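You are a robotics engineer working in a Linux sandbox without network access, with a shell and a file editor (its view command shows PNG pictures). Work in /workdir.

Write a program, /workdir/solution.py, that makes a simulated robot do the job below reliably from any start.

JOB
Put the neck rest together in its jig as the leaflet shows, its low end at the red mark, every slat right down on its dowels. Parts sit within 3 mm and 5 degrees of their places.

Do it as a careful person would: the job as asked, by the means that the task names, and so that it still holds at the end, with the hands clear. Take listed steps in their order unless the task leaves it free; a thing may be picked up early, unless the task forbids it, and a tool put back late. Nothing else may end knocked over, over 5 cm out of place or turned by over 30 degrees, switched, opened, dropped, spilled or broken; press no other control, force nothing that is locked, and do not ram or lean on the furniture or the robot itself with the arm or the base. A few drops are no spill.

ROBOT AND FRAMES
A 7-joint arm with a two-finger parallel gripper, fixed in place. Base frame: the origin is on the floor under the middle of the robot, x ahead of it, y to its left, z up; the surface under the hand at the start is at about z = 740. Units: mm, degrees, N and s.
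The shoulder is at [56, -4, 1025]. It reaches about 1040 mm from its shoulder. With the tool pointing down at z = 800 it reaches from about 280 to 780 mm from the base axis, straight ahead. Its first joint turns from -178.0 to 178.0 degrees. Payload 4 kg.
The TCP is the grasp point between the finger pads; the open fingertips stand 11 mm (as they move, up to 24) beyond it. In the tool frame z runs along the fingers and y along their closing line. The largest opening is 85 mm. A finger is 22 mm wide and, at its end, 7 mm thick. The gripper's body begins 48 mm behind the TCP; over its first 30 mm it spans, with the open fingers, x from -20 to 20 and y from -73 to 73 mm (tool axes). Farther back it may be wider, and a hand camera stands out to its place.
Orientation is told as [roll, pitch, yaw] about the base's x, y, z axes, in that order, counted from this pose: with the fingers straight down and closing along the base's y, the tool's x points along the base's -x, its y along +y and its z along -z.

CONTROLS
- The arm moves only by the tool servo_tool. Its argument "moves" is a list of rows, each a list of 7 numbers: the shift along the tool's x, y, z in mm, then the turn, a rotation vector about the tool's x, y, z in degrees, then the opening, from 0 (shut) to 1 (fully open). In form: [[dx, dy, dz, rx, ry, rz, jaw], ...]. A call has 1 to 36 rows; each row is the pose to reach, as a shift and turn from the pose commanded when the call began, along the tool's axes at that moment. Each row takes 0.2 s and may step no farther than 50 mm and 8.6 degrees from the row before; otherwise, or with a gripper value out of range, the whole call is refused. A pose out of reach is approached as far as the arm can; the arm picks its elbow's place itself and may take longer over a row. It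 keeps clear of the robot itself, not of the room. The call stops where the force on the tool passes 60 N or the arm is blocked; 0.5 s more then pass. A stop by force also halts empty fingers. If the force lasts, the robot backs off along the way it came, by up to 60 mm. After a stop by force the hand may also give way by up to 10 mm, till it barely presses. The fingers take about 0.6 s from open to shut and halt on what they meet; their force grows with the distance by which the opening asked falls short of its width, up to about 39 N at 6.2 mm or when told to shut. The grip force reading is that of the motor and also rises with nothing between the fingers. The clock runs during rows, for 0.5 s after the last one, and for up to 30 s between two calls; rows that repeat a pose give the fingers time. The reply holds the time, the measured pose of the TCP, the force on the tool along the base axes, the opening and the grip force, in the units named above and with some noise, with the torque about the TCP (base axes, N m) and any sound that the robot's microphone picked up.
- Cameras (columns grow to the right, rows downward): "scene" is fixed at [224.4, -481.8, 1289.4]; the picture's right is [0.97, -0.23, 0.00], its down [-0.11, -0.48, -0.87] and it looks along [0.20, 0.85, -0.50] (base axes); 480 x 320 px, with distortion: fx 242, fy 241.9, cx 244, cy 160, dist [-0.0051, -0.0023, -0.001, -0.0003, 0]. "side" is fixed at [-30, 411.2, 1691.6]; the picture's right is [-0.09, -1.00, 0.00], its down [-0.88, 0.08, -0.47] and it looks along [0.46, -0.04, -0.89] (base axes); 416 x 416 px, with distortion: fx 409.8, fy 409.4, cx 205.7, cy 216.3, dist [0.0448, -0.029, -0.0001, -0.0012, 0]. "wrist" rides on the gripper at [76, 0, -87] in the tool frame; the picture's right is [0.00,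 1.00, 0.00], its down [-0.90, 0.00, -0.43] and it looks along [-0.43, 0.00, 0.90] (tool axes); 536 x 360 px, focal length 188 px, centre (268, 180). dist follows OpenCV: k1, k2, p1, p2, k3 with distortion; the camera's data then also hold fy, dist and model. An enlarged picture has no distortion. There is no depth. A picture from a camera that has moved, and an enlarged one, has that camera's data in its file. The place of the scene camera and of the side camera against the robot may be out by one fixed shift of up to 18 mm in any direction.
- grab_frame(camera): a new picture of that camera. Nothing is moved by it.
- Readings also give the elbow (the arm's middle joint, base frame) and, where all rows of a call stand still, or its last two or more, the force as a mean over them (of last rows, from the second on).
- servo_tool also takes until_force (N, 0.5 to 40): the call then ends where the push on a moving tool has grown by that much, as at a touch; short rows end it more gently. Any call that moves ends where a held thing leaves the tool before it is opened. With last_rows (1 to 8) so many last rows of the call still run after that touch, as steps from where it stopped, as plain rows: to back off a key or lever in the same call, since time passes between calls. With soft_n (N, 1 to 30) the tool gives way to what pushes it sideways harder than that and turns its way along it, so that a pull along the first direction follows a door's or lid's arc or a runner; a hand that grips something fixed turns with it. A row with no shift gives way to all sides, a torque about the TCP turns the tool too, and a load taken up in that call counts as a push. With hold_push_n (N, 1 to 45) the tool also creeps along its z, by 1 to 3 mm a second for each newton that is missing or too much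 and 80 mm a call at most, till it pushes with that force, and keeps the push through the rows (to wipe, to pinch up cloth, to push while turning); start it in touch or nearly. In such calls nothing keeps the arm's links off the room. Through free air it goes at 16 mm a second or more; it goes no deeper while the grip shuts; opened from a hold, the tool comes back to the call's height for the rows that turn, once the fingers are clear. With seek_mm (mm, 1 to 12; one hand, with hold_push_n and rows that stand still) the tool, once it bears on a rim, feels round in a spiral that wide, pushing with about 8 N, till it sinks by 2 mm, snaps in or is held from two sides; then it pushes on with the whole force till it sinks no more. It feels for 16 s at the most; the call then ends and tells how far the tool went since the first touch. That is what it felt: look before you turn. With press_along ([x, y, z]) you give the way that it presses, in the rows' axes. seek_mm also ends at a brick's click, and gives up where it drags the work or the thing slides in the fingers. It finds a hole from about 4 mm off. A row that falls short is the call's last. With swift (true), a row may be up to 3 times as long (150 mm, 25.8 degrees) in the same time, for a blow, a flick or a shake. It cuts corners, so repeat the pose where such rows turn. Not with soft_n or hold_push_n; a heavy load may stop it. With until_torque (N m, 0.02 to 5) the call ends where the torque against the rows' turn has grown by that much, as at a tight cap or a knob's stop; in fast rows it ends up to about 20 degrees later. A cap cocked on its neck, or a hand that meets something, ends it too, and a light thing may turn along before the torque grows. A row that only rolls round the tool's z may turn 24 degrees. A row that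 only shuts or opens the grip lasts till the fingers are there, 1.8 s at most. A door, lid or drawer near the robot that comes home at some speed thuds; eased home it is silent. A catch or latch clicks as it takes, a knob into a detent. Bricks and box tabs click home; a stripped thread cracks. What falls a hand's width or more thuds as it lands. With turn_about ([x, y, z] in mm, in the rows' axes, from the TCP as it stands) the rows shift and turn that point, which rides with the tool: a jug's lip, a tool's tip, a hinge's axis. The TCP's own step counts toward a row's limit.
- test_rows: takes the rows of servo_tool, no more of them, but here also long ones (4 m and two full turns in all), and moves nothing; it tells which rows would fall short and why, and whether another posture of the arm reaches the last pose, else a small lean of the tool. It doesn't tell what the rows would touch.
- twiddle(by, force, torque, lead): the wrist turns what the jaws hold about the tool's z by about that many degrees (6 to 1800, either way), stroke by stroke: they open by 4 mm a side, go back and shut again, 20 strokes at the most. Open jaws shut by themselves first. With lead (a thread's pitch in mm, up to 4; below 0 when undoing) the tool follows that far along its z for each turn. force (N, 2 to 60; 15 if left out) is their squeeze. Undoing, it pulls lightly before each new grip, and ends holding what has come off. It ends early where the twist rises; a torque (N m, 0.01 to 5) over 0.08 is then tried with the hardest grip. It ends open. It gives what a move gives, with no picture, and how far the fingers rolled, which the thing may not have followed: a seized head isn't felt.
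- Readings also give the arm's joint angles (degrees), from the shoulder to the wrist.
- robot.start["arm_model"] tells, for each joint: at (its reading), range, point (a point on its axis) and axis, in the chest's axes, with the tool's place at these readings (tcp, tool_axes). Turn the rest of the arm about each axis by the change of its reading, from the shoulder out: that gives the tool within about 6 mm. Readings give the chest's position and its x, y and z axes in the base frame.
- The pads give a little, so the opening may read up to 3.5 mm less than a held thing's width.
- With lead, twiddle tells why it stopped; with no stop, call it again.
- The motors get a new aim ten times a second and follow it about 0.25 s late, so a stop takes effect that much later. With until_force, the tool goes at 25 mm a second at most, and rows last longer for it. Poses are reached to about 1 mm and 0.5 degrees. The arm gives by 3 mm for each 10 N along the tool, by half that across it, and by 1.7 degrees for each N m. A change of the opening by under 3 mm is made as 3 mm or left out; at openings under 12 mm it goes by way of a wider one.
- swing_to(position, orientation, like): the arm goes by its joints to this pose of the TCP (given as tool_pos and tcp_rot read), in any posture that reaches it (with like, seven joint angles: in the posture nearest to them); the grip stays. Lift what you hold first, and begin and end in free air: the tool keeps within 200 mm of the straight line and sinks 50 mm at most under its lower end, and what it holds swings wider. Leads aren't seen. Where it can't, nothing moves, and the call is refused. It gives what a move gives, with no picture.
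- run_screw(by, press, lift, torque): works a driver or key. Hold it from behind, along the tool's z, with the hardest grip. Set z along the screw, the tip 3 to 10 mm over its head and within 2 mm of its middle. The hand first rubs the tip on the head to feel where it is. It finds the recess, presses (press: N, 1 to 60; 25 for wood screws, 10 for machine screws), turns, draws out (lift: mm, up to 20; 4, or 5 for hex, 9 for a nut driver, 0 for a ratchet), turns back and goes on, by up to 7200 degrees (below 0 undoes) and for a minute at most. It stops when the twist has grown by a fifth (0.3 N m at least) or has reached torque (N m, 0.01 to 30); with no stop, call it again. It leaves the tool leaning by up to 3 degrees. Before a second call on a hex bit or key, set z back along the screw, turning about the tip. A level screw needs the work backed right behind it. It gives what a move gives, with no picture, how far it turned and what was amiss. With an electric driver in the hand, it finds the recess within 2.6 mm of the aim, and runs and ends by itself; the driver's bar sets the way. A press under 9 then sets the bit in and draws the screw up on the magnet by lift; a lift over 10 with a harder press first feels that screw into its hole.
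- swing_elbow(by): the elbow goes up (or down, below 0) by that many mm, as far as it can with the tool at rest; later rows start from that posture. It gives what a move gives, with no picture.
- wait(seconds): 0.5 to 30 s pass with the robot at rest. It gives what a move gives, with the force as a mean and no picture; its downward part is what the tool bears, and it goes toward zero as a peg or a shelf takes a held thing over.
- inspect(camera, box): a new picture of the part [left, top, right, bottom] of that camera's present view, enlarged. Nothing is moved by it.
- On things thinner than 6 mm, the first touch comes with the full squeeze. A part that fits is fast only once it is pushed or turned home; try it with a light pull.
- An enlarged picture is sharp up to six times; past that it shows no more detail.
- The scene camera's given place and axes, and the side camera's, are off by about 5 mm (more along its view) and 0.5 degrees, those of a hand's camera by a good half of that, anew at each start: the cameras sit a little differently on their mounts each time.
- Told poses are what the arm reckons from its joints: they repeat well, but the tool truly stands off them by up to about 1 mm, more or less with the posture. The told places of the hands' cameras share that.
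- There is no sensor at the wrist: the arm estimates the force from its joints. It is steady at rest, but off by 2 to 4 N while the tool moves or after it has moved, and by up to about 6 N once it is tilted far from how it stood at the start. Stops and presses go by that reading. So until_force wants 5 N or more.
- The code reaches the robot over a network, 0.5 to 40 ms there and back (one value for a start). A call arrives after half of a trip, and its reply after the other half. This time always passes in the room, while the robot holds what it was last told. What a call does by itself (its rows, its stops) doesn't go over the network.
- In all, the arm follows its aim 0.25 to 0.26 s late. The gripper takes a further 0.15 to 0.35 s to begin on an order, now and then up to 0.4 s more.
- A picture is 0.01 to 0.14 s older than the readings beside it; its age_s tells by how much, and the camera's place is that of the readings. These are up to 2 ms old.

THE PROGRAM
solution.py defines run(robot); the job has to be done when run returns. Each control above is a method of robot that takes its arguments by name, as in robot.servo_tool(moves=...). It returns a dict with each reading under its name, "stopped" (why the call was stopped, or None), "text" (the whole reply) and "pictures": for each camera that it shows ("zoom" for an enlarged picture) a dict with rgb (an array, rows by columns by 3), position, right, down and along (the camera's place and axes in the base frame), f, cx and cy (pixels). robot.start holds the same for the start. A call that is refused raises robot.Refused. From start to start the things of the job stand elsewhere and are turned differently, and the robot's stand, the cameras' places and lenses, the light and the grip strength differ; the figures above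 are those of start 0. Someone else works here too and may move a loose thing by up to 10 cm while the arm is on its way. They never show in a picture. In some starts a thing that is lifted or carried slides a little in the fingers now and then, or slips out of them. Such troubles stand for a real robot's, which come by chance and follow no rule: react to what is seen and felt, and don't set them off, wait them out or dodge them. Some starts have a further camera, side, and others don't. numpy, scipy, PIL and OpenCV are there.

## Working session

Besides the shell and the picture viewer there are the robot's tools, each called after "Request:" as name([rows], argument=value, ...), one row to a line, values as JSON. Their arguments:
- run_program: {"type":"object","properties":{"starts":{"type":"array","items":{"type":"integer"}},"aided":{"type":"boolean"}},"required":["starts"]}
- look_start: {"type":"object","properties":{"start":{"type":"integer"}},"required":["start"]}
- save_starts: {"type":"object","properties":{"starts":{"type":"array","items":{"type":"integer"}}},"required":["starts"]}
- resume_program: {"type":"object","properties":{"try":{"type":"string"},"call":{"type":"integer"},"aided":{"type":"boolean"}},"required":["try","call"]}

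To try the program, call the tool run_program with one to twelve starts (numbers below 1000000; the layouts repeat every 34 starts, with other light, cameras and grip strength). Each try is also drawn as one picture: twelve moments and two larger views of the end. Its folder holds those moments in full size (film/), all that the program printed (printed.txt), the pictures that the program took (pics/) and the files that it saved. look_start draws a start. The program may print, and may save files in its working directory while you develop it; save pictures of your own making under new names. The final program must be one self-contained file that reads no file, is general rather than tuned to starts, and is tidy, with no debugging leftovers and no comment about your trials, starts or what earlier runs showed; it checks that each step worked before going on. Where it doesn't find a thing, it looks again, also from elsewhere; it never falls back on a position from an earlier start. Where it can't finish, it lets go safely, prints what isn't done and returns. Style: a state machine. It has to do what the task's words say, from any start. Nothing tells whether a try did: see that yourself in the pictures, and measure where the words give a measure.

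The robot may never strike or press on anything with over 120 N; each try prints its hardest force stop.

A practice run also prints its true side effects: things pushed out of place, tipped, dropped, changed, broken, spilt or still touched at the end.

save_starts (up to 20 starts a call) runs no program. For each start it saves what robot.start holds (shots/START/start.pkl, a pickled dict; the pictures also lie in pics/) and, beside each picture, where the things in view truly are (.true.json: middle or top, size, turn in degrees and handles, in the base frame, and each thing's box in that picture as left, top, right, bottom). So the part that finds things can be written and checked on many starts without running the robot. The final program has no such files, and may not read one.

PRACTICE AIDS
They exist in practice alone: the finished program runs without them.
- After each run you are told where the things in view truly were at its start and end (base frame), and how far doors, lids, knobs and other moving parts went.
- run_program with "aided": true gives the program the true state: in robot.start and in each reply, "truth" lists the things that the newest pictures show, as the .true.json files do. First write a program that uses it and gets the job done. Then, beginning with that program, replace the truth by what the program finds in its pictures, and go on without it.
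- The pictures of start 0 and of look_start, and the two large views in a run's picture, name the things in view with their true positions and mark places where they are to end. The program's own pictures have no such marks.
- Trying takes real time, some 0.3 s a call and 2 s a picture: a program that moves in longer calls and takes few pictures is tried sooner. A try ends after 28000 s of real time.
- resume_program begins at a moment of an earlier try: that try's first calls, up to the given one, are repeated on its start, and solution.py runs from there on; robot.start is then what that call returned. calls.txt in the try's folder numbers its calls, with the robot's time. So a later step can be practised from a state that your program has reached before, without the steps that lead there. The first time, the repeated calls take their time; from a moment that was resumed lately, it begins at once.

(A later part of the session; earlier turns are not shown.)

```bash
cd /workdir && cat src/f_plan.py
```

```text
# ----------------------------------------------------------------------------- ways to hold a part

LEAN = 18.0        # the hand's usual lean, which gives its camera a good view of a held part
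DETOUR = 15.0      # the cost of each time that a part has to be put down and taken anew


@dataclass(eq=False)
class Grasp:
    hand: np.ndarray       # the tool's pose in the part's frame
    width: float           # of the wood between the fingers
    taken_at: float        # the part's roll when it is taken
    left_at: float         # and when it is put down
    cost: float
    direct: bool = False   # whether the part can go straight into the jig, held like this
    opening: float = 0.0


def face_grasps(shape, taken_at, left_at, xs, depths, detours):
    """Grasps across a part, from over the long face that is up at a given roll."""
    for x, depth, yaw, lean in product(xs, depths, (0, 180), (LEAN, 10, 2, 25, 32, 40, 48)):
        width, height = (shape.top(x + 11), shape.thickness) if taken_at % 180 else (shape.thickness, shape.top(x))
        axes, middle = hand_axes(yaw, lean), (width if taken_at % 180 else height) / 2
        tip = Z * (height / 2 - depth + 11 * np.sin(np.radians(lean)))
        hand = pose((x, 0, middle)) @ roll(-taken_at) @ pose(tip - axes[:, 2] * fingertip_depth(width), axes)
        direct = not detours and abs(x - xs[0]) < 40
        cost = abs(lean - LEAN) / 5 + abs(x - xs[0]) / 8 + (depths[0] - depth) / 3
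        yield Grasp(hand, width, taken_at, left_at, cost + DETOUR * max(detours, not direct), direct)


def handle_grasps(shape, handles, width, slants, clearance):
    """Grasps by a horn or dowel of a part that lies on its side; a quarter turn then stands it up."""
    for handle, side, slant, yaw in product(handles, (-1, 1), slants, (-90, 90)):
        axes = turn(-X * side * slant) @ hand_axes(yaw, 0)
        across, up = 1.8 + 11 * np.cos(np.radians(slant)), clearance + 11 * np.sin(np.radians(slant))
        tip = np.array([0, side * (across - shape.thickness / 2), up])
        hand = handle @ pose(tip - axes[:, 2] * fingertip_depth(width), axes)
        if apply(hand, hand_points(width))[:, 2].min() > 12:
            yield Grasp(hand, width, 90 * side, 0, DETOUR + abs(slant - slants[0]) / 5)


def list_grasps(shape):
    """All ways to take a part, the best first. One that is the wrong way up is left tilted, to tip over."""
    xs = shape.grip_x + np.array([0, -12, 12, -35, 35, -60, 60, -80, 80] + [-120, 120] * (shape is SLAT))
    depths = {STRETCHER: (20, 16, 12), CHEEK: (37, 31, 25), SLAT: (13, 9.5, 6.5)}[shape]
    grasps = list(face_grasps(shape, 0, 0, xs, depths, 0))
    for side in (-1, 1):
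        if shape is SLAT:
            grasps += face_grasps(shape, 90 * side, 50 * side, xs[:5], (14,), 1)
        else:
            grasps += face_grasps(shape, 90 * side, 90 * side, (14, -22, -59) if shape is CHEEK else xs[:7], (14, 9), 2)
            grasps += face_grasps(shape, 180, 140 * side, xs[:5], (14,), 3)
    if shape is STRETCHER:
        grasps += handle_grasps(shape, [pose((x, 0, 14)) for x in (-117.75, 117.75)], 14.5, (55, 65, 45, 72), 3.5)
    if shape is CHEEK:
        grasps += handle_grasps(shape, DOWELS[4:2:-1], 2 * DOWEL_RADIUS, (68, 60), 3.0)
    return sorted(grasps, key=lambda grasp: grasp.cost)


GRASPS = {shape: list_grasps(shape) for shape in (STRETCHER, CHEEK, SLAT)}

# ----------------------------------------------------------------------------- the bench and what is on it

STEPS = ([("stretcher", level_pose(x, 0, 0, 90)) for x in (SLOT_X, -SLOT_X)]
         + [("cheek", level_pose(0, y, 0, 0)) for y in (-NOTCH_Y, NOTCH_Y)]
         + [(colour, dowel @ level_pose(0, 0, 0, 90)) for colour, dowel in zip(SLAT_COLOURS, DOWELS)])
HALF_TURN = level_pose(0, 0, 0, 180)
PARKING = {"stretcher": [level_pose(-66, y, 0, yaw) for y in (-15, 15) for yaw in (0, 180)],
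           "cheek": [level_pose(0, y, STRETCHER.height, yaw) @ pose(-27 * X) for y in (0, 40) for yaw in (0, 180)]}


class Skyline:
    """A map of how high things stand on the bench, each of them grown by a margin."""

    CELL, CELLS = 5.0, 480

    def __init__(self, things, bench):
        heights = np.full((self.CELLS, self.CELLS), bench, np.float32)
        points = np.vstack([thing.points for thing in things])
        np.maximum.at(heights, self.cells(points), points[:, 2])
        self.heights = cv2.dilate(heights, cv2.getStructuringElement(cv2.MORPH_ELLIPSE, (9, 9)))

    def cells(self, points):
        cells = np.clip(np.round(points[..., :2] / self.CELL + self.CELLS / 2), 0, self.CELLS - 1).astype(int)
        return cells[..., 0], cells[..., 1]

    def gap(self, points):
        """The least height of a set of points over what is under them."""
        return (points[..., 2] - self.heights[self.cells(points)]).min(-1)

    def lift(self, rows, points):
        """Rows raised, in one smooth hump, till these points of the tool pass over everything."""
        heights = np.array([row[2, 3] + max(12 - self.gap(apply(row, points)), 0) for row in rows])
        apart = abs(np.subtract.outer(*[np.arange(len(rows))] * 2))
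        heights = (heights - 20 * np.maximum(apart - 1, 0)).max(1)
        heights = np.minimum(np.maximum.accumulate(heights), np.maximum.accumulate(heights[::-1])[::-1])
        return [shifted(row, Z * (height - row[2, 3])) for row, height in zip(rows, heights)]


class Bench:
    """What is known of the jig and the parts, and the plans that follow from it."""

    def __init__(self, arm, jig):
        self.arm, self.jig = arm, jig
        self.level, self.facing = jig[2, 3] - PLATE[2], bearing(jig[:3, 0])
        self.loose, self.placed = [], [None] * len(STEPS)

    @property
    def step(self):
        return self.placed.index(None)

    @property
    def missing(self):
        """The kinds of the parts whose whereabouts are unknown."""
        kinds = [kind for (kind, _), part in zip(STEPS, self.placed) if part is None]
        for part in self.loose:
            kinds.remove(part.kind)
        return kinds

    @property
    def uncovered(self):
        """The parts that carry no other."""
        layers = [[part for part in self.placed[a:b] if part] for a, b in ((4, None), (2, 4), (0, 2))]
        return self.loose + next(filter(None, layers), [])

    def things(self, but=None):
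        return [Part("jig", self.jig)] + [part for part in self.loose + self.placed if part and part is not but]

    def forget(self, part):
        self.loose = [other for other in self.loose if other is not part]
        self.placed = [None if other is part else other for other in self.placed]

    def stands(self, part):
        return part.pose[2, 2] > 0.999 and abs(part.pose[2, 3] - self.level) < 1

    def at_leaflet(self, points):
        """Which points lie in the room behind the jig that is left to the leaflet."""
        x, y, z = np.moveaxis(apply(inverse(self.jig), points), -1, 0)
        return (x > 155 + 0.36 * (z + PLATE[2])) & (abs(y) < 340) & (z < 270)

    def room(self, points, things):
        """The least distance from some points to these things; far below 0 if they meet bench or leaflet."""
        if points[:, 2].min() < self.level + 0.8 or self.at_leaflet(points).any():
            return -99.0
        return min(thing.distance(points).min() for thing in things)

    def seats(self):
        """The poses that put the next part in its place, going by the parts that carry it."""
        kind, place = STEPS[self.step]
        if kind == "cheek":
            far, near = (max((apply(part.pose, X * x) for x in (-NOTCH_Y, NOTCH_Y)),
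                             key=lambda p: place[1, 3] * apply(inverse(self.jig), p)[1]) for part in self.placed[:2])
            return [level_pose(*((far + near) / 2)[:2], self.jig[2, 3], bearing(far - near))]
        seat = self.jig @ place
        if kind != "stretcher":
            right, left = (cheek.pose @ DOWELS[self.step - 4] for cheek in self.placed[2:4])
            along = unit(left[:3, 3] - right[:3, 3])
            across = unit(np.cross(left[:3, 2] + right[:3, 2], along))
            seat = pose((left[:3, 3] + right[:3, 3]) / 2, np.column_stack([along, across, np.cross(along, across)]))
        return [seat, seat @ HALF_TURN]

    def seat_for(self, hand):
        """The seat that suits the arm best with the hand so placed on the part; None if none is in reach."""
        seats = [seat for seat in self.seats() if all(self.arm.reaches(seat @ pose(Z * z) @ hand) for z in (0, 32))]
        return min(seats, key=lambda seat: self.arm.strain(seat @ hand), default=None)

    def seated(self, part):
        """Whether a part seems to lie in the next seat."""
        return any(norm(apply(seat, part.shape.points) - part.points).max() < 3.5 for seat in self.seats())

    def plan_grasp(self, part, things, shunned=()):
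        """The best way to take a part that the arm's reach and the things round it allow; or None."""
        best, due = None, part.kind == STEPS[self.step][0]
        for grasp in GRASPS[part.shape]:
            if best and grasp.cost > best.cost:
                break
            tool, level = part.pose @ grasp.hand, (part.pose @ roll(-grasp.taken_at))[2, 2]
            if level < 0.6 or not (self.arm.reaches(tool) and self.arm.reaches(shifted(tool, 50 * Z))):
                continue
            seat = self.seat_for(grasp.hand) if grasp.direct and due else None
            cost = grasp.cost + self.arm.strain(tool) + 10 * (1 - level) + 4 * sum(h is grasp.hand for h in shunned)
            cost += DETOUR * (grasp.direct and due) if seat is None else self.arm.strain(seat @ grasp.hand)
            if best and cost > best.cost or self.room(apply(tool, hand_points(grasp.width)), things) == -99:
                continue
            for margin in (5.0, 4.0, 3.0, 2.0):
                points = apply(tool, hand_points(grasp.width + 2 * margin))
                points = np.vstack([points + way_out(tool) * rise for rise in (0, 15, 40)])
                room = min(self.room(points, things), part.distance(points).min() + 3)
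                if room > margin - 0.5:
                    break
            cost += 5 - margin + 4 * max(1.5 - room, 0)
            if room > -2 and (best is None or cost < best.cost):
                best = replace(grasp, cost=cost, direct=seat is not None, opening=grasp.width + 2 * margin)
        return best

    def hemmed_in(self):
        """A slat so near the jig that the cheeks would keep the hand from it, with a grasp for now; or None."""
        cheeks = [Part(kind, self.jig @ place) for kind, place in STEPS if kind == "cheek"]
        for part in self.loose:
            if part.shape is SLAT and abs(apply(inverse(self.jig), part.middle)[1]) < 210:
                now, later = (self.plan_grasp(part, self.things(but=part) + more) for more in ([], cheeks))
                if now and (later is None or later.cost > now.cost + 4):
                    return part, now
        return None

    def spots(self, part, angle, things):
        """Poses in which a part would rest, rolled by an angle: on the jig if it is due, and on the bare bench."""
        skyline, spots = Skyline(things, self.level), []
        shifts = apply(self.jig, lattice(range(-150, 106, 15), range(-555, 556, 15), (0,))) * (1, 1, 0)
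        shifts = shifts[abs(norm((shifts - self.arm.shoulder)[:, :2]) - 550) < 220]
        for yaw in range(0, 360, 30):
            place = resting(part.shape, np.zeros(3), self.facing + yaw, angle, self.level)
            points = shifts[:, None] + apply(place, part.shape.points)
            x, y, _ = np.moveaxis(apply(inverse(self.jig), points), -1, 0)
            on_bench = (x > -170) & (abs(y) < 620) & ~self.at_leaflet(points)
            spots += [shifted(place, shift) for shift in shifts[on_bench.all(1) & (skyline.gap(points) > -0.5)]]
        if angle == 0 and part.kind == STEPS[self.step][0]:
            spots += [self.jig @ place for place in PARKING.get(part.kind, ())
                      if self.room(apply(self.jig @ place, part.shape.points + Z), things) > 0]
        return sorted(spots, key=lambda s: norm(s[:3, 3] - part.pose[:3, 3]) + 2 * norm(s[:3, 3] - self.jig[:3, 3]))

    def free_spot(self, part, grasp):
        """Where to put a held part down: in easy reach, and best so that it is easy to take again; or None."""
        things, rated = self.things(but=part), []
        if part.kind != STEPS[self.step][0]:
            things += [Part(kind, self.jig @ place) for kind, place in STEPS]
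        for spot in self.spots(part, grasp.left_at, things):
            tool = spot @ grasp.hand
            if not (self.arm.at_ease(tool) and self.arm.at_ease(shifted(tool, 60 * Z))):
                continue
            room = self.room(apply(tool, hand_points(grasp.width + 8)), things)
            if room > 4:
                then = self.plan_grasp(Part(part.kind, spot), things)
                rated.append(((then.cost if then else 99) + 2 * self.arm.strain(tool) + max(10 - room, 0) / 2
                              + norm(spot[:3, 3] - self.jig[:3, 3]) / 100, spot))
                if len(rated) > 25 and min(r[0] for r in rated) < grasp.cost or len(rated) > 100:
                    break
        return min(rated, key=lambda r: r[0])[1] if rated else None

    def route(self, goal, points, part, speed):
        """Rows for the lowest clear way to a pose, for these points of the hand and the part in it, if any."""
        arm, start, skyline = self.arm, self.arm.pose, Skyline(self.things(but=part), self.level)

        def stop_near(place, inward):
            """A stop nearer to the robot or farther from it, with the hand leaning no more than usual."""
            if inward is None:
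                return []
            upright = pose(place[:3, 3], hand_axes(bearing(place[:3, 0]), 0))
            share = LEAN / max(norm(offset(upright, place)), LEAN)
            return [shifted(blend(upright, place, share), turn(Z * arm.azimuth(place)) @ X * -inward)]

        ways = []
        for first, last in product((None, 0, 70, -70, 150), repeat=2):
            stops = [start, *stop_near(start, first), *stop_near(goal, last), goal]
            rows = skyline.lift([start] + arm.path(stops, speed), points)
            faults = sum(2 * self.at_leaflet(apply(row, points)).any() + 3 * (arm.span(row) > WRIST_REACH[1])
                         + (not arm.at_ease(row)) for row in rows)
            ways.append((faults + len(rows) / 5, rows))
            if len(ways) == 1 and not faults:
                break
        rows = min(ways, key=lambda way: way[0])[1]
        if len(ways) > 1: debug("route", ways[0][0] - len(ways[0][1]) / 5, min(w[0] for w in ways) - len(rows) / 5, len(ways[0][1]), len(rows))
        return arm.leg(start, rows[0], speed) + rows + arm.leg(rows[-1], goal, speed)
```

```bash
cd /workdir && cat src/g_job.py; cat dev/debug.py dev/footer.py dev/drop_main.py dev/cfg.py dev/d.sh
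```

```text
# ----------------------------------------------------------------------------- the job

BENCH_LEVEL = 740.0                   # roughly, till the jig has been touched
CALIBRATION_VIEWS = ((0, 35, 270), (-85, 20, 300), (-70, -5, 290), (0, -10, 290), (70, -5, 290), (85, 20, 300),
                     (0, 10, 230))    # yaw, lean and distance
SURVEY = [[(40, 430), (40, 270)], [(40, -270), (40, -430)], [(140, 500), (140, 350)], [(140, -350), (140, -500)],
          [(-40, 560), (-40, 200)], [(-40, -200), (-40, -560)], [(0, -90), (0, 90)]]   # pairs of spots by the jig
INSERTION = {STRETCHER: (30, 17, -2), CHEEK: (46, 34, -2), SLAT: (30, 21, 7.5)}   # heights: hover, entry, end
JIGGLE = [(x, y, 0, 0, 0, yaw) for x, y, yaw in ((1.5, 0, 0), (3, 0, 0), (-1.5, 0, 0), (-3, 0, 0), (0, 2, 0),
                                                  (0, -2, 0), (0, 0, 1), (0, 0, -1))]
SEEN = 0.15                           # the least agreement of a picture with a part's pose
MAX_SETBACKS = 16                     # troubles and detours in one step


class Assembly:
    """The state machine: each state is a method that returns the next one."""

    def __init__(self, robot):
        self.arm, self.bench = Arm(robot), None
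        self.part = self.grasp = self.seat = None    # what is being handled, how, and where it is to go
        self.grip = None                             # the part's pose in the tool's frame, while it is held
        self.tried, self.presses, self.setbacks = [], 0, 0
        self.failed = None                           # the state that met the last trouble

    # -- the hand and what it holds

    @property
    def held(self):
        return self.arm.pose @ self.grip

    @property
    def holding(self):
        return self.grip is not None and self.arm.opening > self.grasp.width - 5

    @property
    def others(self):
        return self.bench.things(but=self.part)

    def travel(self, goal):
        arm, points, part, speed = self.arm, hand_points(round(self.arm.opening)), None, 40.0
        if self.grip is not None:
            points = np.vstack([points, apply(self.grip, self.part.shape.points)])
            part, speed = self.part, 20.0 if self.part.shape is CHEEK else 25.0
        arm.raise_elbow(beyond=35)
        for _ in range(3):
            try:
                return arm.follow(self.bench.route(goal, points, part, speed))
            except FellShort:
                debug("fell short", arm.reading["text"].replace("\n", " | "))
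                arm.raise_elbow()
        raise Trouble("the arm cannot get there")

    def view_from(self, target, yaw, lean, distance, points):
        self.travel(self.arm.viewpoint(target, yaw, lean, distance))
        return self.arm.look(points)

    def clear_of_part(self, tool):
        """The first pose on the way out from a grasp at which the fingers could shut over the part."""
        for rise in range(20, 90, 3):
            place = shifted(tool, way_out(tool) * rise)
            if self.part.distance(apply(place, hand_points(0))).min() > 10:
                break
        return place

    def check_grip(self):
        """See whether the part has slid in the fingers; False if the picture doesn't show how it lies there."""
        if not self.holding:
            raise Trouble("the part is no longer in the fingers")
        shape, view = self.part.shape, self.arm.look(apply(self.held, self.part.shape.points))
        before, anyhow = view.tool @ self.grip, (6, 0.3, 3, 0.3, 4, 0.4)
        sunk, quality = refit(shape, before, [view], (0, 0, 3, 0, 0, 0), [-Z * z for z in (0, 4, 8, 12)])
        free, better = refit(shape, sunk, [view], anyhow, [X * x for x in (0, -8, 8)])
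        if better < 1.5 * SEEN:
            free, better = refit(shape, before, [view], anyhow, lattice(range(-24, 25, 8), (0,), range(-15, 1, 5)))
        place, seen = free if better > quality + 0.1 else sunk, max(quality, better) > SEEN
        debug("in hand", offset(before, sunk)[:3], quality, offset(before, free), better, self.arm.opening)
        if seen and norm(apply(place, shape.points) - apply(before, shape.points)).max() > 1.5:
            self.grip = inverse(view.tool) @ place
        debug_held(self)
        return seen

    def lower(self):
        """Lower the held part straight down till it rests on something."""
        while (gap := apply(self.held, self.part.shape.points)[:, 2].min() - self.bench.level) > 0:
            if self.arm.feel(shifted(self.arm.pose, -Z * min(gap + 2, 80)), 7):
                break

    def let_go(self, slack):
        self.grip = None
        self.arm.set_jaw(self.arm.opening + slack)
        self.arm.move(self.clear_of_part(self.arm.pose), speed=15)

    # -- finding things

    def rediscover(self, views, kind, near):
        """Look in these views for a part that may lie any way round a spot."""
        bench, known = self.bench, self.bench.things()
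        found = find_parts(views, [kind], bench.level, known) + [find_astray(views, kind, near, bench.level, known)]
        found = [part for part in found if part and not bench.at_leaflet(part.middle - 60 * bench.jig[:3, 0])]
        debug("rediscover", kind, [(p.middle, roll_of(p.pose), agreement(p.shape, p.pose, views, known)) for p in found])
        if found:
            bench.loose.append(max(found, key=lambda part: np.prod(agreement(part.shape, part.pose, views, known))))

    def review(self, views, parts):
        """Bring these parts' poses up to date, as far as the views show them, and seek those that are gone."""
        bench = self.bench
        for part in parts:
            others, face = bench.things(but=part), apply(part.pose, face_points(part.shape))
            if sum(in_sight(view, face + 30 * Z * (part is self.part), others).mean() > 0.7 for view in views) < 2:
                continue
            if part in bench.loose:
                place = confirm(views, part.shape, part.pose, bench.level, others)
                debug("review", part.kind, part.middle, place is not None and offset(part.pose, place))
                if place is not None:
                    part.pose = place
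                    continue
            elif self.in_place(part, views, others) is not None:
                continue
            bench.forget(part)
            self.rediscover(views, part.kind, part.middle)

    def in_place(self, part, views, others):
        """The exact pose of a part that should be in its seat; None if the views don't show it there."""
        place, quality = refit(part.shape, part.pose, views, (3, 3, 0, 0, 0, 2), others=others)
        debug("in place", part.kind, offset(part.pose, place), quality)
        return place if quality > SEEN and norm(apply(place, part.shape.points) - part.points).max() < 3.5 else None

    # -- states

    def locate_jig(self):
        """Find the jig, calibrate the hand's camera on it, and touch it for its height."""
        arm, level = self.arm, BENCH_LEVEL + PLATE[2]
        arm.unwind()
        views = [View(picture, opening=MAX_OPENING if name == "wrist" else None)
                 for name, picture in arm.robot.start["pictures"].items()]
        sightings = sorted(filter(None, (find_jig(view, level) for view in views)), key=lambda found: -found[1])
        spots = [(place[:3, 3], bearing(place[:3, 0]), 330) for place, _ in sightings]
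        spots += [(turn(Z * yaw) @ (600, 0, level), yaw, 450) for yaw in (0, -35, 35, -70, 70)]
        for spot, yaw, distance in spots:
            arm.move(arm.viewpoint(spot, yaw, 15, distance))
            views = [arm.look()]
            sighting = find_jig(views[0], level)
            if sighting:
                break
        else:
            raise Trouble("the jig is nowhere in sight")
        jig = fit(JIG, sighting[0], views, (20, 20, 0, 0, 0, 8), (20, 14, 10, 6, 4))
        for yaw, lean, distance in CALIBRATION_VIEWS:
            arm.move(arm.viewpoint(jig[:3, 3], bearing(jig[:3, 0]) + yaw, lean, distance))
            views.append(arm.look(apply(jig, JIG.points)))
        jig, arm.mount = calibrate(views, jig, 50)
        debug("jig0", jig[:3, 3], bearing(jig[:3, 0]), offset(np.eye(4), arm.mount), agreement(JIG, jig, views), arm.reading["joint angles"])
        if min(agreement(JIG, jig, views)) < 0.3:
            raise Trouble("the pictures of the jig do not agree")
        arm.jaw = 0
        arm.move(jig @ pose(45 * Z, hand_axes(0, LEAN)))
        arm.probe(jig, 8)
        jig = shifted(jig, Z * arm.tip_height(jig))
        arm.move(shifted(arm.pose, 30 * Z), speed=20)
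        jig, arm.mount = calibrate(views, jig, 0.1)
        self.bench, arm.jaw = Bench(arm, jig), 40
        debug("jig", jig[:3, 3], self.bench.facing, offset(np.eye(4), arm.mount), agreement(JIG, jig, views))
        return self.survey

    def survey(self):
        """Look along the bench till every part is accounted for."""
        bench = self.bench
        for spots in SURVEY:
            if not bench.missing:
                break
            views = [self.view_from(apply(bench.jig, (x, y, 0)), bench.facing, 15, 500,
                                    apply(bench.jig, lattice((x - 220, x + 230), (y - 240, y + 240), (0, 60))))
                     for x, y in spots]
            bench.loose += [part for part in find_parts(views, bench.missing, bench.level, bench.things())
                            if not bench.at_leaflet(part.middle - 20 * bench.jig[:3, 0])]
            for kind in set(bench.missing) if self.setbacks else ():
                self.rediscover(views, kind, apply(bench.jig, (*np.mean(spots, 0), 0)))
        debug("survey", [(p.kind, apply(inverse(bench.jig), p.pose[:3, 3]).round().tolist()) for p in bench.loose], bench.missing)
        return self.choose

    def choose(self):
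        """Pick the part for the next step, and the way to take it; one that has gone astray comes first."""
        arm, bench = self.arm, self.bench
        self.part = None
        if arm.contorted:
            debug("contorted", arm.reading["joint angles"])
            self.travel(pose(bench.jig[:3, 3] + 300 * Z, hand_axes(bearing(arm.pose[:3, 0]), 0)))
            arm.straighten()
            debug("straightened", arm.reading["joint angles"], arm.reading["stopped"])
        if None not in bench.placed:
            return self.check_all
        kind = STEPS[bench.step][0]
        parts = [part for part in bench.loose if part.kind == kind]
        for part in parts:
            if bench.seated(part) and self.presses < 2:
                self.part, self.grasp = part, GRASPS[part.shape][0]
                return self.revisit
        plans = [(part, bench.plan_grasp(part, bench.things(but=part), self.tried)) for part in parts]
        plans = [(part, grasp) for part, grasp in plans if grasp]
        if not plans:
            raise Trouble(f"no {kind} part can be taken" if parts else f"no {kind} part is to be seen")
        self.part, self.grasp = min(plans, key=lambda plan: plan[1].cost + 99 * bench.stands(plan[0])
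                                    + min(norm(plan[0].middle - bench.jig[:3, 3]), 260) / 8)
        if kind == "cheek" and bench.stands(self.part) and self.setbacks < 4:
            self.part, self.grasp = bench.hemmed_in() or (self.part, self.grasp)
        debug("== step", bench.step, kind, self.part.pose[:3, 3], "roll", roll_of(self.part.pose), "hand", self.grasp.hand[:3, 3], self.grasp.hand[:3, 2], self.grasp.opening, self.grasp.cost, self.grasp.direct, self.grasp.taken_at, self.grasp.left_at)
        return self.approach

    def approach(self):
        """Come over the part in two stages, with a fresh look at it after each."""
        arm, part, hand = self.arm, self.part, self.grasp.hand
        arm.jaw = self.grasp.opening
        backs = [part.pose @ hand @ pose(-Z * back) for back in range(130, 0, -10)]
        goal = next(filter(arm.reaches, backs), backs[-1])
        for slides in ((0, -8, 8, -16, 16), (0,)):
            self.travel(goal)
            place, quality = refit(part.shape, part.pose, [arm.look(part.points)], ON_A_LEVEL,
                                   [X * x for x in slides], self.others)
            debug("approach", offset(part.pose, place), quality, arm.reading["joint angles"])
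            if quality < SEEN:
                raise Trouble("the part is no longer where it was seen")
            part.pose = place
            goal = self.clear_of_part(place @ hand)
        arm.settle(goal)
        return self.take

    def take(self):
        arm, part, grasp = self.arm, self.part, self.grasp
        self.tried.append(grasp.hand)
        tool = part.pose @ grasp.hand
        if arm.feel(tool, 9, 4.0):
            raise Trouble("a finger came down on something")
        debug("down", offset(tool, arm.pose), arm.opening)
        arm.set_jaw(0)
        debug("shut", arm.opening, arm.reading["grasp_force"], offset(tool, arm.pose))
        if abs(arm.opening + 1 - grasp.width) > 4:
            raise Trouble("the fingers did not shut on the part")
        view = arm.look(part.points)
        place, quality = refit(part.shape, part.pose, [view], (3, 3, 0, 0, 0, 2), others=self.others)
        debug("taken", offset(part.pose, place), quality)
        if grasp.direct and quality < 0.7 * SEEN:
            raise Trouble("the part does not lie in the fingers as planned")
        self.grip, self.presses = inverse(view.tool) @ (place if quality > SEEN else part.pose), 0
        debug_held(self)
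        arm.move(shifted(arm.pose, way_out(arm.pose) * 16), speed=12)
        self.seat = self.bench.seat_for(grasp.hand) if grasp.direct else None
        return self.carry_aside if self.seat is None else self.insert

    def insert(self):
        """Carry the part over its seat and lower it in by feel, jiggling it if it hangs up."""
        arm, seat = self.arm, self.seat
        hover, entry, end = INSERTION[self.part.shape]

        def over_seat(height):
            return seat @ pose(Z * height) @ inverse(self.grip)

        def short_by():
            return offset(seat, self.held)[2] - max(end, 0)

        self.travel(over_seat(hover))
        for tolerance in (2.5, 2.5, 8.0):
            if not self.check_grip() and self.setbacks < 2:
                raise Trouble("the part is not seen where the fingers should hold it")
            arm.settle(over_seat(entry))
            touched = arm.feel(over_seat(end), 10)
            debug("insert", touched, offset(seat, self.held), arm.reading["contact_force"], arm.reading["joint angles"])
            if short_by() > 1.5:
                arm.jiggle(self.held, JIGGLE)
                debug("jiggled", offset(seat, self.held), arm.reading["contact_force"], arm.reading["stopped"])
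                self.check_grip()
            if short_by() < tolerance:
                self.part.pose = seat
                self.let_go(4 if self.part.shape is SLAT else 8)
                return self.press
            arm.move(over_seat(hover), speed=12)
        raise Trouble("the part does not go into its place")

    def revisit(self):
        """Go back to a part that lies in its seat already."""
        self.part.pose = self.seat = self.bench.seat_for(self.grasp.hand)
        if self.seat is None:
            raise Trouble("the seat is out of reach")
        self.travel(self.clear_of_part(self.seat @ self.grasp.hand))
        return self.press

    def press(self):
        """Push a stretcher or slat home with the shut fingers, which also tells whether it is right down."""
        arm, shape = self.arm, self.part.shape
        self.presses += 1
        if shape is not CHEEK:
            top = self.seat @ pose(Z * shape.height)
            arm.set_jaw(0)
            arm.probe(top, 15)
            debug("pressed", arm.tip_height(top))
            if arm.tip_height(top) > 2:
                arm.jiggle(top, JIGGLE)
                debug("pressed again", arm.tip_height(top))
            height = arm.tip_height(top)
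            arm.move(shifted(arm.pose, top[:3, 2] * 16), speed=12)
            if abs(height) > 2.5:
                raise Trouble("the part is not right down in its place")
        return self.verify

    def verify(self):
        """See that the part sits in its place, and note just where, for the parts that go on it."""
        arm, bench, part = self.arm, self.bench, self.part
        arm.jaw = 40
        view = self.view_from(part.middle, bearing(arm.pose[:3, 0]), 15, 300, part.points)
        place = self.in_place(part, [view], self.others)
        if place is None:
            raise Trouble("the part is not seen in its place")
        part.pose = place
        bench.loose.remove(part)
        bench.placed[bench.step] = part
        self.tried, self.presses, self.setbacks = [], 0, 0
        return self.choose

    def carry_aside(self):
        """Take the held part to a free spot, from where it can be taken again in a better way."""
        self.part.pose = self.held
        spot = self.bench.free_spot(self.part, self.grasp)
        if spot is None:
            raise Trouble("there is no free spot for the part")
        debug("put down at", apply(inverse(self.bench.jig), spot[:3, 3]), bearing(spot[:3, 0]) - self.bench.facing, roll_of(spot))
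        self.travel(shifted(spot @ inverse(self.grip), 20 * Z))
        self.check_grip()
        self.tried = []
        return self.put_down

    def put_down(self):
        self.lower()
        debug("set", self.arm.reading["joint angles"])
        debug_held(self)
        self.part.pose, self.setbacks = self.held, self.setbacks + 1
        self.let_go(6)
        self.arm.move(self.arm.pose @ pose(-30 * Z))
        return self.search

    def search(self):
        """Look from three sides round the part that was handled last, and note what has changed there."""
        bench = self.bench
        spot = (self.part.middle if self.part else bench.jig[:3, 3]) * (1, 1, 0) + Z * (bench.level + 20)
        self.arm.jaw = 40
        aside = 12 * (self.setbacks % 3 - 1)
        views = [self.view_from(spot, self.arm.azimuth(pose(spot)) + aside + yaw, lean, 400,
                                spot + lattice((-190, 190), (-190, 190), (0, 60)))
                 for yaw, lean in ((-55, 28), (0, 12), (55, 28))]
        self.review(views, sorted(bench.uncovered, key=lambda part: (part is not self.part, norm(part.middle - spot))))
        return self.survey

    def check_all(self):
        """With the hand well clear, see that every slat is still in its place."""
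        bench = self.bench
        self.part, points = None, np.vstack([part.points for part in bench.placed])
        views = [self.view_from(points.mean(0), bench.facing + yaw, 20, 360, points) for yaw in (-50, 50)]
        self.review(views, bench.uncovered)
        if None in bench.placed:
            raise Trouble("a slat has left its place")
        return None

    def recover(self):
        """Get the hand free after a trouble, then look anew."""
        arm = self.arm
        if self.bench is None:
            return self.locate_jig
        if self.holding:
            return self.put_down if self.failed == self.carry_aside else self.carry_aside
        if self.grip is not None:
            self.part.pose, self.grip = self.held, None
        if arm.jaw < arm.opening:
            arm.set_jaw(arm.opening + 8)
        arm.send(arm.leg(arm.pose, shifted(arm.pose, way_out(arm.pose) * 40), 15))
        return self.search

    def give_up(self):
        """Lower a held part till it rests, let go, rise, and tell what is left to do."""
        arm, placed = self.arm, self.bench.placed if self.bench else [None] * len(STEPS)
        print("Not done:", ", ".join(f"part {k + 1} ({STEPS[k][0]})" for k, part in enumerate(placed) if not part))
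        if self.holding:
            self.lower()
            arm.set_jaw(arm.opening + 10)
        arm.move(shifted(arm.pose, Z * np.clip(BENCH_LEVEL + 250 - arm.pose[2, 3], 0, 150)), speed=20)
        return None

    def run(self):
        state = self.locate_jig
        while state:
            last_try = self.setbacks > MAX_SETBACKS
            try:
                state = self.give_up() if last_try else state()
            except (Trouble, self.arm.robot.Refused) as trouble:
                print(f"In state '{state.__name__}': {trouble}")
                debug("TROUBLE", state.__name__, trouble, self.arm.reading["text"].replace("\n", " | "))
                self.failed, self.setbacks = state, self.setbacks + 1
                state = None if last_try else self.recover


def run(robot):
    Assembly(robot).run()

def debug(*a):
    np.set_printoptions(precision=2, suppress=True, linewidth=200, legacy='1.25')
    print(f'[{len(_REC[0].log) if _REC else 0}]', *[round(float(x), 2) if isinstance(x, (float, np.floating)) else np.array(x) if isinstance(x, tuple) else x for x in a], file=_LOG, flush=True)
_REC = []
import sys as _sys
_LOG = open('debug.txt', 'w') if __name__ != 'core' else _sys.stdout


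def debug_held(job):
    held = job.held
    if not _REC: return
    debug("HELD", job.part.kind, apply(held, Z * job.part.shape.height / 2), bearing(held[:3, 0]), np.degrees(np.arccos(min(held[2, 2], 1))))
    for n, kw, r in _REC[0].log[::-1][:1]:
        for t in r.get("truth", {}).get("things", []) if isinstance(r.get("truth"), dict) else r.get("truth", []):
            d = np.array(t.get("centre", (0, 0, 0))) - apply(held, Z * job.part.shape.height / 2)
            if norm(d) < 28:
                debug("   truth", t["name"], "in part", d @ held[:3, :3], "in tool", d @ job.arm.pose[:3, :3], t["yaw"], t["tilt"])


# ---- development recorder (not part of the program)
import pickle as _pickle, time as _time, traceback as _tb
class _Rec:
    def __init__(s, robot):
        s._r = robot; s.start = robot.start; s.Refused = robot.Refused; s.log = [('start', {}, robot.start)]
    def __getattr__(s, name):
        f = getattr(s._r, name)
        def call(**kw):
            r = f(**kw); s.log.append((name, kw, r)); return r
        return call
_run = run
def run(robot):
    rec = _Rec(robot); _REC.append(rec)
    try:
        _run(rec)
    finally:
        import cv2 as _cv
        out = []
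        for n, kw, r in rec.log:
            r = dict(r); r['pictures'] = {k: {**p, 'rgb': _cv.imencode('.png', p['rgb'])[1]} for k, p in r.get('pictures', {}).items()}
            out.append((n, kw, r))
        _pickle.dump(out, open('rec.pkl', 'wb'))


# ---- forced drops (development only)
_travel = Assembly.travel
_state = {}
def _dropping_travel(self, goal):
    if 'rng' not in _state:
        _state['rng'] = rng = np.random.default_rng(int(self.arm.robot.start['pictures']['wrist']['rgb'].sum()) + SEED)
        _state['steps'] = PICK(rng)
        debug('DROP STEPS', _state['steps'])
    if self.grip is not None and self.seat is not None and self.bench.step in _state['steps']:
        _state['steps'].remove(self.bench.step)
        arm, rng = self.arm, _state['rng']
        points = np.vstack([hand_points(round(arm.opening)), apply(self.grip, self.part.shape.points)])
        rows = self.bench.route(goal, points, self.part, 20.0 if self.part.shape is CHEEK else 25.0)
        k = min(int(rng.integers(4, len(rows) + 1)), 35)
        start = arm.pose
        rows = rows[:k]
        if TOPPLE(self):
            arm.follow(rows)
            held = self.held
            side = rng.choice([-1, 1])
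            arm.move(shifted(held @ roll(35 * side) @ inverse(self.grip), 6 * Z))
        else:
            arm.reading = arm.robot.servo_tool(moves=[[*offset(start, p).tolist(), 0.0 if i < k - 3 else (arm.opening + 8) / 85] for i, p in enumerate(rows)])
        arm.set_jaw(self.grasp.width + 8)
        debug('FORCED DROP', k, len(rows), arm.opening, self.held[:3, 3])
        self.part.pose, self.grip = self.held, None
        raise Trouble('forced drop')
    return _travel(self, goal)
Assembly.travel = _dropping_travel

SEED = 2
def PICK(rng): return {int(rng.integers(0, 2)), int(rng.integers(2, 4)), *map(int, rng.choice(range(4, 11), 3, replace=False))}
def TOPPLE(job): return False
#!/bin/bash
grep -v -E "confirm|   flat|review|survey|approach|\] down|\] shut|jig0|elbow|rediscover" runs/$1/debug.txt | cut -c1-${2:-190}
```

```bash
cd /workdir && cat dev/calls.py; dev/d.sh 020_start22 170 | head -60; python3 dev/calls.py runs/020_start22 60 110 j
```

```text
import sys,pickle,numpy as np
np.set_printoptions(precision=2,suppress=True,linewidth=220)
log=pickle.load(open(sys.argv[1]+'/rec.pkl','rb'))
for i in range(int(sys.argv[2]),min(int(sys.argv[3]),len(log))):
    n,kw,r=log[i]
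    if 'tool_pos' in r:
        print(i+1,n,r['time'],len(kw.get('moves',[])),np.array(kw.get('moves',[[0]])[-1]),{k:v for k,v in kw.items() if k!='moves'},r['tool_pos'],r['tcp_rot'],r['contact_force'],r['gripper_width'],r['grasp_force'],r['stopped'],*([r['joint angles']] if len(sys.argv)>4 else []))
    else: print(i+1,n,{k:v for k,v in kw.items() if k!='moves'},r['text'][:150] if n=='test_rows' else '')
[22] jig [407.06 335.55 752.59] 44.99 [-0.45  0.66 -1.31  0.1  -0.01 -0.02] [0.65 0.65]
[22] DROP STEPS {1, 3, 5, 7, 8}
[30] == step 0 stretcher [249.72 424.19 740.59] roll -0.0 hand [-4.19  0.   33.66] [ 0.17 -0.   -0.98] 26.0 4.13 True 0 0
[38] taken [-0.44 -0.9  -0.   -0.    0.    0.02] 0.35
[38] HELD stretcher [250.32 423.66 754.83] 54.92 0.0
[38]    truth notched stretcher in part [ 0.09  0.46 -0.83] in tool [-0.05 -0.46  0.83] 55.0 0
[41] in hand [ 0.01  0.01 -0.2 ] 0.43 [ 0.44  0.06 -0.12 -0.03  0.76 -0.  ] 0.45 15.8
[41] HELD stretcher [455.88 384.64 796.43] -44.86 0.0
[41]    truth notched stretcher in part [ 0.54 -0.37 -0.43] in tool [0.45 0.37 0.52] -45.0 0
[43] insert False [-0.8   0.18  0.12 -0.22  0.31  0.17] [-1.2, -0.1, 5.8] [56.7, 49.9, 12.3, 81.5, 0.3, 50.4, -93.6]
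[47] pressed 0.1
[50] in place stretcher [-0.31  0.09 -0.   -0.    0.    0.01] 0.47
[50] == step 1 stretcher [241.35 493.88 740.59] roll -0.0 hand [-7.45  0.   34.33] [ 0.31 -0.   -0.95] 26.0 3.15 True 0 0
[57] taken [-0.27 -0.39 -0.    0.    0.   -0.11] 0.39
[57] HELD stretcher [241.49 494.1  754.78] 44.93 0.0
[57]    truth notched stretcher in part [ 0.29 -0.43 -0.78] in tool [0.04 0.44 0.83] 45.0 0
[60] FORCED DROP 9 9 24.1 [288.09 413.6  792.72]
[68] astray stretcher [280.16 434.01 769.05] -167.97 -88.18 sunk -1.3 sil [0.93] [0.41 0.41 0.41 0.41 0.41 0.41]
[68] in place stretcher [ 0.47  0.09  0.    0.   -0.   -0.05] 0.42
[68] == step 1 stretcher [280.16 434.01 769.05] roll -88.18 hand [-117.75  -19.87   40.35] [ 0.    0.82 -0.57] 24.5 17.2 False -90 0
[76] taken [ 0.14 -0.05 -0.85  0.03  0.15 -0.  ] 0.36
[76] HELD stretcher [282.99 421.88 769.57] -168.45 88.3
[76]    truth notched stretcher in part [1.23 0.38 0.65] in tool [ 0.75  1.23 -0.06] 12.0 90
[77] put down at [ 30. 555. -12.] 0.0 0.0
61 servo_tool 117.7 4 [0.   0.   0.   0.   0.   0.   0.38] {} [280.5, 412.2, 827.0] [-0.3, 18.1, -170.2] [-0.6, 0.7, 0.1] 32.0 0.1 None [81.1, 33.4, 12.8, 111.5, 18.8, 27.8, -77.2]
62 servo_tool 119.0 4 [ 12.43   0.   -38.02   0.     0.     0.     0.38] {} [280.9, 411.9, 866.9] [-0.4, 18.1, -170.2] [0.9, 2.2, -0.6] 32.0 0.0 None [80.4, 28.8, 11.7, 109.4, 17.9, 34.3, -74.9]
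63 servo_tool 122.3 14 [ -73.68  -41.56 -199.92   -7.72    5.09    0.83    0.47] {} [143.5, 428.9, 1033.3] [7.2, 23.2, -170.5] [-0.1, 0.9, 1.5] 39.6 0.1 None [94.7, 21.2, -0.7, 87.6, 24.3, 78.4, -93.9]
64 inspect {'camera': 'wrist', 'box': [104, 0, 425, 216]} 
65 servo_tool 126.9 20 [131.27  52.63  23.45  17.08 -18.41 -52.31   0.47] {} [277.9, 395.7, 1070.1] [0.1, 0.3, -119.2] [-1.2, 0.9, 0.2] 39.6 0.1 None [57.0, 19.5, -6.0, 78.3, 2.1, 82.0, -2.1]
66 inspect {'camera': 'wrist', 'box': [91, 0, 413, 216]} 
67 servo_tool 131.4 20 [-34.98 134.2   35.84  17.37  18.16 -52.83   0.47] {} [378.1, 300.0, 1034.7] [-7.5, 23.1, -66.6] [0.7, 0.6, 0.0] 40.0 0.1 None [19.8, 22.0, -10.2, 86.6, -20.2, 77.9, 90.8]
68 inspect {'camera': 'wrist', 'box': [121, 0, 442, 216]} 
69 servo_tool 156.1 25 [ -5.84  24.49  56.64 -13.03  -7.07  97.34   0.29] {} [387.3, 323.0, 977.7] [-9.8, -5.6, -162.5] [-0.6, 0.2, 0.7] 24.8 0.1 None [42.3, 24.9, 7.9, 88.6, -15.3, 69.7, -12.4]
70 servo_tool 161.8 26 [19.19 -8.64 60.85 31.08 -4.93 87.34  0.29] {} [394.5, 344.4, 917.8] [-12.2, -32.4, 108.6] [-0.2, 0.0, -0.7] 24.8 0.1 None [38.3, 22.8, 14.1, 117.5, -62.8, 40.0, -51.1]
71 inspect {'camera': 'wrist', 'box': [251, 87, 466, 231]} 
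72 servo_tool 164.3 9 [-13.31   0.24 111.18   0.05  -0.11   0.44   0.29] {} [394.4, 418.4, 833.1] [-11.9, -32.7, 108.1] [-0.9, 1.3, -0.9] 24.8 0.1 None [41.6, 36.7, 7.0, 114.2, -81.7, 30.3, -38.4]
73 inspect {'camera': 'wrist', 'box': [238, 83, 536, 283]} 
74 servo_tool 166.3 7 [13.22  0.42 18.69  0.04  0.08 -0.11  0.29] {'until_force': 9} [398.0, 418.5, 810.3] [-11.9, -32.7, 108.2] [-0.4, 0.7, 0.1] 24.8 0.0 None [40.4, 39.9, 5.6, 114.2, -87.0, 29.4, -32.0]
75 servo_tool 168.2 4 [0. 0. 0. 0. 0. 0. 0.] {} [398.0, 418.5, 810.3] [-11.9, -32.7, 108.2] [-0.4, 0.6, 0.1] 14.8 38.9 None [40.4, 39.9, 5.7, 114.2, -87.0, 29.4, -32.0]
76 inspect {'camera': 'wrist', 'box': [235, 95, 536, 297]} 
77 servo_tool 169.6 4 [ -8.78   0.   -13.38  -0.     0.     0.     0.  ] {} [395.2, 418.5, 826.7] [-12.0, -32.7, 108.2] [-0.8, 0.4, -1.7] 14.8 38.7 None [41.1, 37.6, 6.3, 114.3, -83.3, 29.7, -36.4]
78 servo_tool 176.1 27 [-145.5   157.82   32.46  -24.77   15.68  -92.15    0.  ] {} [206.0, 520.7, 850.8] [-7.1, 6.2, -162.8] [-0.3, 0.4, -0.1] 14.8 38.6 None [85.5, 37.3, 16.4, 94.3, -13.5, 40.8, -46.0]
79 servo_tool 181.0 22 [-143.72 -165.    -56.03   36.9    22.88  -86.98    0.  ] {} [14.8, 626.4, 909.6] [-2.2, 44.7, -69.8] [0.2, -1.1, -1.8] 14.8 39.3 None [60.8, 39.2, -35.3, 107.0, 21.6, -0.8, 7.8]
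80 servo_tool 183.5 13 [-47.03 -31.95 106.8   16.69   9.82 -16.3    0.  ] {} [-33.4, 651.7, 804.0] [0.8, 55.2, -44.4] [0.3, 0.4, -2.3] 0.0 31.6 stopped in row 11: the held thing left the tool; the commanded pose is now the measured one [48.4, 71.8, -54.6, 98.4, 44.3, -1.6, 29.3]
81 servo_tool 184.8 4 [ 32.85   0.   -22.83   0.     0.     0.     0.  ] {} [-33.9, 651.5, 844.0] [0.8, 55.0, -44.5] [-1.1, -1.1, -4.4] 0.0 30.9 None [47.3, 67.9, -57.7, 98.9, 42.7, 1.9, 27.8]
82 swing_elbow 190.1 0 [0] {'by': 200} [-33.6, 651.6, 844.0] [0.8, 55.1, -44.4] [-0.3, -0.8, -2.6] 0.0 31.5 None [51.4, 62.5, -48.0, 99.1, -81.2, 7.8, 146.5]
83 servo_tool 195.8 25 [171.76 -41.6  -68.69 -64.24 -20.36  72.24   0.47] {} [-93.1, 650.7, 1023.3] [-0.1, 28.5, -141.0] [-0.1, 1.5, 0.4] 40.0 0.1 None [96.4, 59.1, -69.3, 45.9, -97.1, -101.8, 84.9]
84 servo_tool 197.2 5 [-0.96 -1.32 -1.12 -1.11 -0.5   1.88  0.47] {} [-95.1, 650.6, 1024.1] [0.1, 28.2, -143.0] [0.2, 0.5, 0.7] 40.0 0.0 None [97.9, 59.6, -68.6, 43.0, -97.1, -103.1, 84.6]
85 inspect {'camera': 'wrist', 'box': [102, 0, 431, 220]} 
86 swing_elbow 199.5 0 [0] {'by': 200} [-95.3, 650.7, 1024.6] [0.1, 28.2, -143.0] [-0.4, 1.1, 0.0] 40.0 0.0 None [107.8, 49.7, -23.8, 43.6, -133.9, -88.1, 92.3]
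87 servo_tool 203.8 19 [117.5   69.45  24.49  19.01 -14.9  -51.7    0.47] {} [38.8, 663.9, 1057.6] [-0.3, 12.1, -88.3] [-1.9, 0.1, -0.5] 40.0 0.1 None [77.7, 48.5, -46.0, 41.1, -144.2, -87.3, 165.6]
88 inspect {'camera': 'wrist', 'box': [111, 0, 433, 216]} 
89 swing_elbow 205.2 0 [0] {'by': 200} [38.7, 664.1, 1057.7] [-0.3, 12.0, -88.3] [0.8, 0.7, -0.3] 40.0 0.0 None [83.3, 45.0, -25.4, 41.3, -160.8, -84.4, 171.9]
90 servo_tool 208.2 19 [-15.34 133.72  30.66  18.65  14.6  -52.03   0.47] {} [92.4, 662.1, 1047.3] [0.0, 18.4, -66.5] [-0.8, -0.9, -0.5] 40.0 0.1 None [62.4, 71.4, -117.9, 52.4, -86.9, -104.8, 175.2]
91 swing_elbow 209.0 0 [0] {'by': 200} [92.4, 662.1, 1047.6] [0.0, 18.4, -66.5] [-0.6, 0.3, -0.8] 40.0 0.1 None [61.9, 70.7, -115.9, 52.4, -88.8, -103.6, 175.2]
92 servo_tool 210.2 13 [-39.98  72.4   11.75  13.16   9.33 -30.71   0.47] {} [92.2, 662.1, 1047.3] [0.0, 18.4, -66.5] [-0.5, 0.4, -0.6] 40.0 0.0 None [62.0, 70.7, -116.0, 52.4, -88.8, -103.6, 175.2]
93 swing_elbow 210.9 0 [0] {'by': 200} [92.3, 662.1, 1047.4] [0.0, 18.4, -66.5] [-0.5, 0.4, -0.8] 40.0 0.1 None [62.0, 70.7, -116.0, 52.4, -88.8, -103.6, 175.2]
94 servo_tool 212.1 13 [-39.96  72.5   11.55  13.16   9.33 -30.71   0.47] {} [92.2, 662.1, 1047.4] [0.0, 18.4, -66.5] [-0.4, 0.3, -0.8] 40.0 0.0 None [62.0, 70.7, -116.0, 52.4, -88.8, -103.6, 175.2]
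95 swing_elbow 212.9 0 [0] {'by': 200} [92.2, 662.1, 1047.4] [0.0, 18.4, -66.5] [-0.5, 0.3, -0.6] 40.0 0.1 None [62.0, 70.7, -116.0, 52.4, -88.8, -103.6, 175.2]
96 servo_tool 213.6 4 [ 12.63   0.   -37.96   0.     0.     0.     0.47] {} [93.4, 661.5, 1050.5] [0.0, 18.4, -66.5] [-0.2, 0.9, -1.9] 40.0 0.0 None [62.0, 70.4, -116.0, 51.9, -89.0, -103.8, 175.5]
97 swing_elbow 214.4 0 [0] {'by': 200} [93.5, 661.6, 1050.2] [0.0, 18.4, -66.5] [-0.2, 1.1, -1.6] 40.0 0.1 None [62.0, 70.4, -116.0, 51.9, -89.0, -103.8, 175.5]
98 servo_tool 219.3 22 [  53.65 -177.15   45.64  -30.22    8.12   70.51    0.47] {} [-95.6, 651.3, 1025.0] [0.0, 27.6, -143.1] [-0.3, 0.7, 0.3] 40.0 0.1 None [97.3, 62.6, -78.4, 42.1, -88.6, -107.2, 84.7]
99 inspect {'camera': 'wrist', 'box': [103, 0, 432, 221]} 
100 swing_elbow 222.0 0 [0] {'by': 200} [-95.4, 651.7, 1025.1] [0.0, 27.7, -143.1] [0.3, 0.6, 0.1] 40.0 0.1 None [109.0, 49.4, -19.7, 42.9, -137.6, -87.4, 93.9]
101 servo_tool 226.3 19 [117.13  70.15  23.6   18.72 -14.47 -51.85   0.47] {} [38.2, 663.2, 1058.0] [0.1, 12.3, -88.5] [-0.3, 0.9, -0.5] 40.0 0.0 None [78.1, 47.9, -44.3, 41.7, -145.2, -86.7, 165.5]
102 inspect {'camera': 'wrist', 'box': [109, 0, 430, 216]} 
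103 swing_elbow 227.9 0 [0] {'by': 200} [38.2, 663.3, 1058.1] [0.1, 12.2, -88.5] [0.2, 0.6, -0.1] 40.0 0.0 None [78.4, 47.7, -43.2, 41.6, -146.1, -86.6, 165.9]
104 servo_tool 230.7 19 [-14.31 134.05  32.2   19.18  14.59 -52.14   0.47] {} [93.3, 662.1, 1047.6] [-0.2, 18.4, -66.4] [-0.1, 1.2, 0.1] 40.0 0.2 None [62.0, 70.9, -116.6, 52.0, -88.5, -104.0, 175.6]
105 swing_elbow 231.6 0 [0] {'by': 200} [92.8, 662.0, 1047.8] [-0.2, 18.3, -66.4] [-0.4, 1.0, 0.4] 40.0 0.0 None [62.1, 70.8, -116.4, 51.9, -88.6, -104.0, 175.6]
106 servo_tool 232.7 13 [-39.91  72.06  11.8   12.9    9.37 -30.64   0.47] {} [92.8, 662.0, 1047.7] [-0.2, 18.3, -66.4] [-0.3, 1.1, 0.3] 40.0 0.2 None [62.1, 70.8, -116.4, 51.9, -88.6, -104.0, 175.6]
107 swing_elbow 233.5 0 [0] {'by': 200} [92.8, 662.0, 1047.7] [-0.2, 18.3, -66.4] [-0.3, 1.0, 0.3] 40.0 0.2 None [62.1, 70.8, -116.4, 51.9, -88.6, -104.0, 175.6]
108 servo_tool 234.6 13 [-39.88  72.06  11.7   12.9    9.37 -30.64   0.47] {} [93.6, 661.3, 1046.8] [-0.1, 18.3, -66.4] [-0.4, 1.0, -0.4] 40.0 0.1 None [61.6, 70.4, -115.1, 52.3, -89.9, -103.2, 175.6]
109 swing_elbow 235.4 0 [0] {'by': 200} [94.5, 661.2, 1046.7] [-0.2, 18.3, -66.4] [-0.1, 1.1, -0.1] 40.0 0.1 None [61.5, 70.5, -115.2, 52.3, -89.9, -103.2, 175.6]
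110 servo_tool 236.1 4 [ 12.56   0.   -37.98   0.     0.     0.     0.47] {} [95.6, 660.5, 1051.0] [-0.5, 18.7, -67.0] [-1.4, -0.1, -2.3] 40.0 0.1 None [61.3, 70.1, -115.4, 52.2, -90.2, -103.2, 175.2]
```

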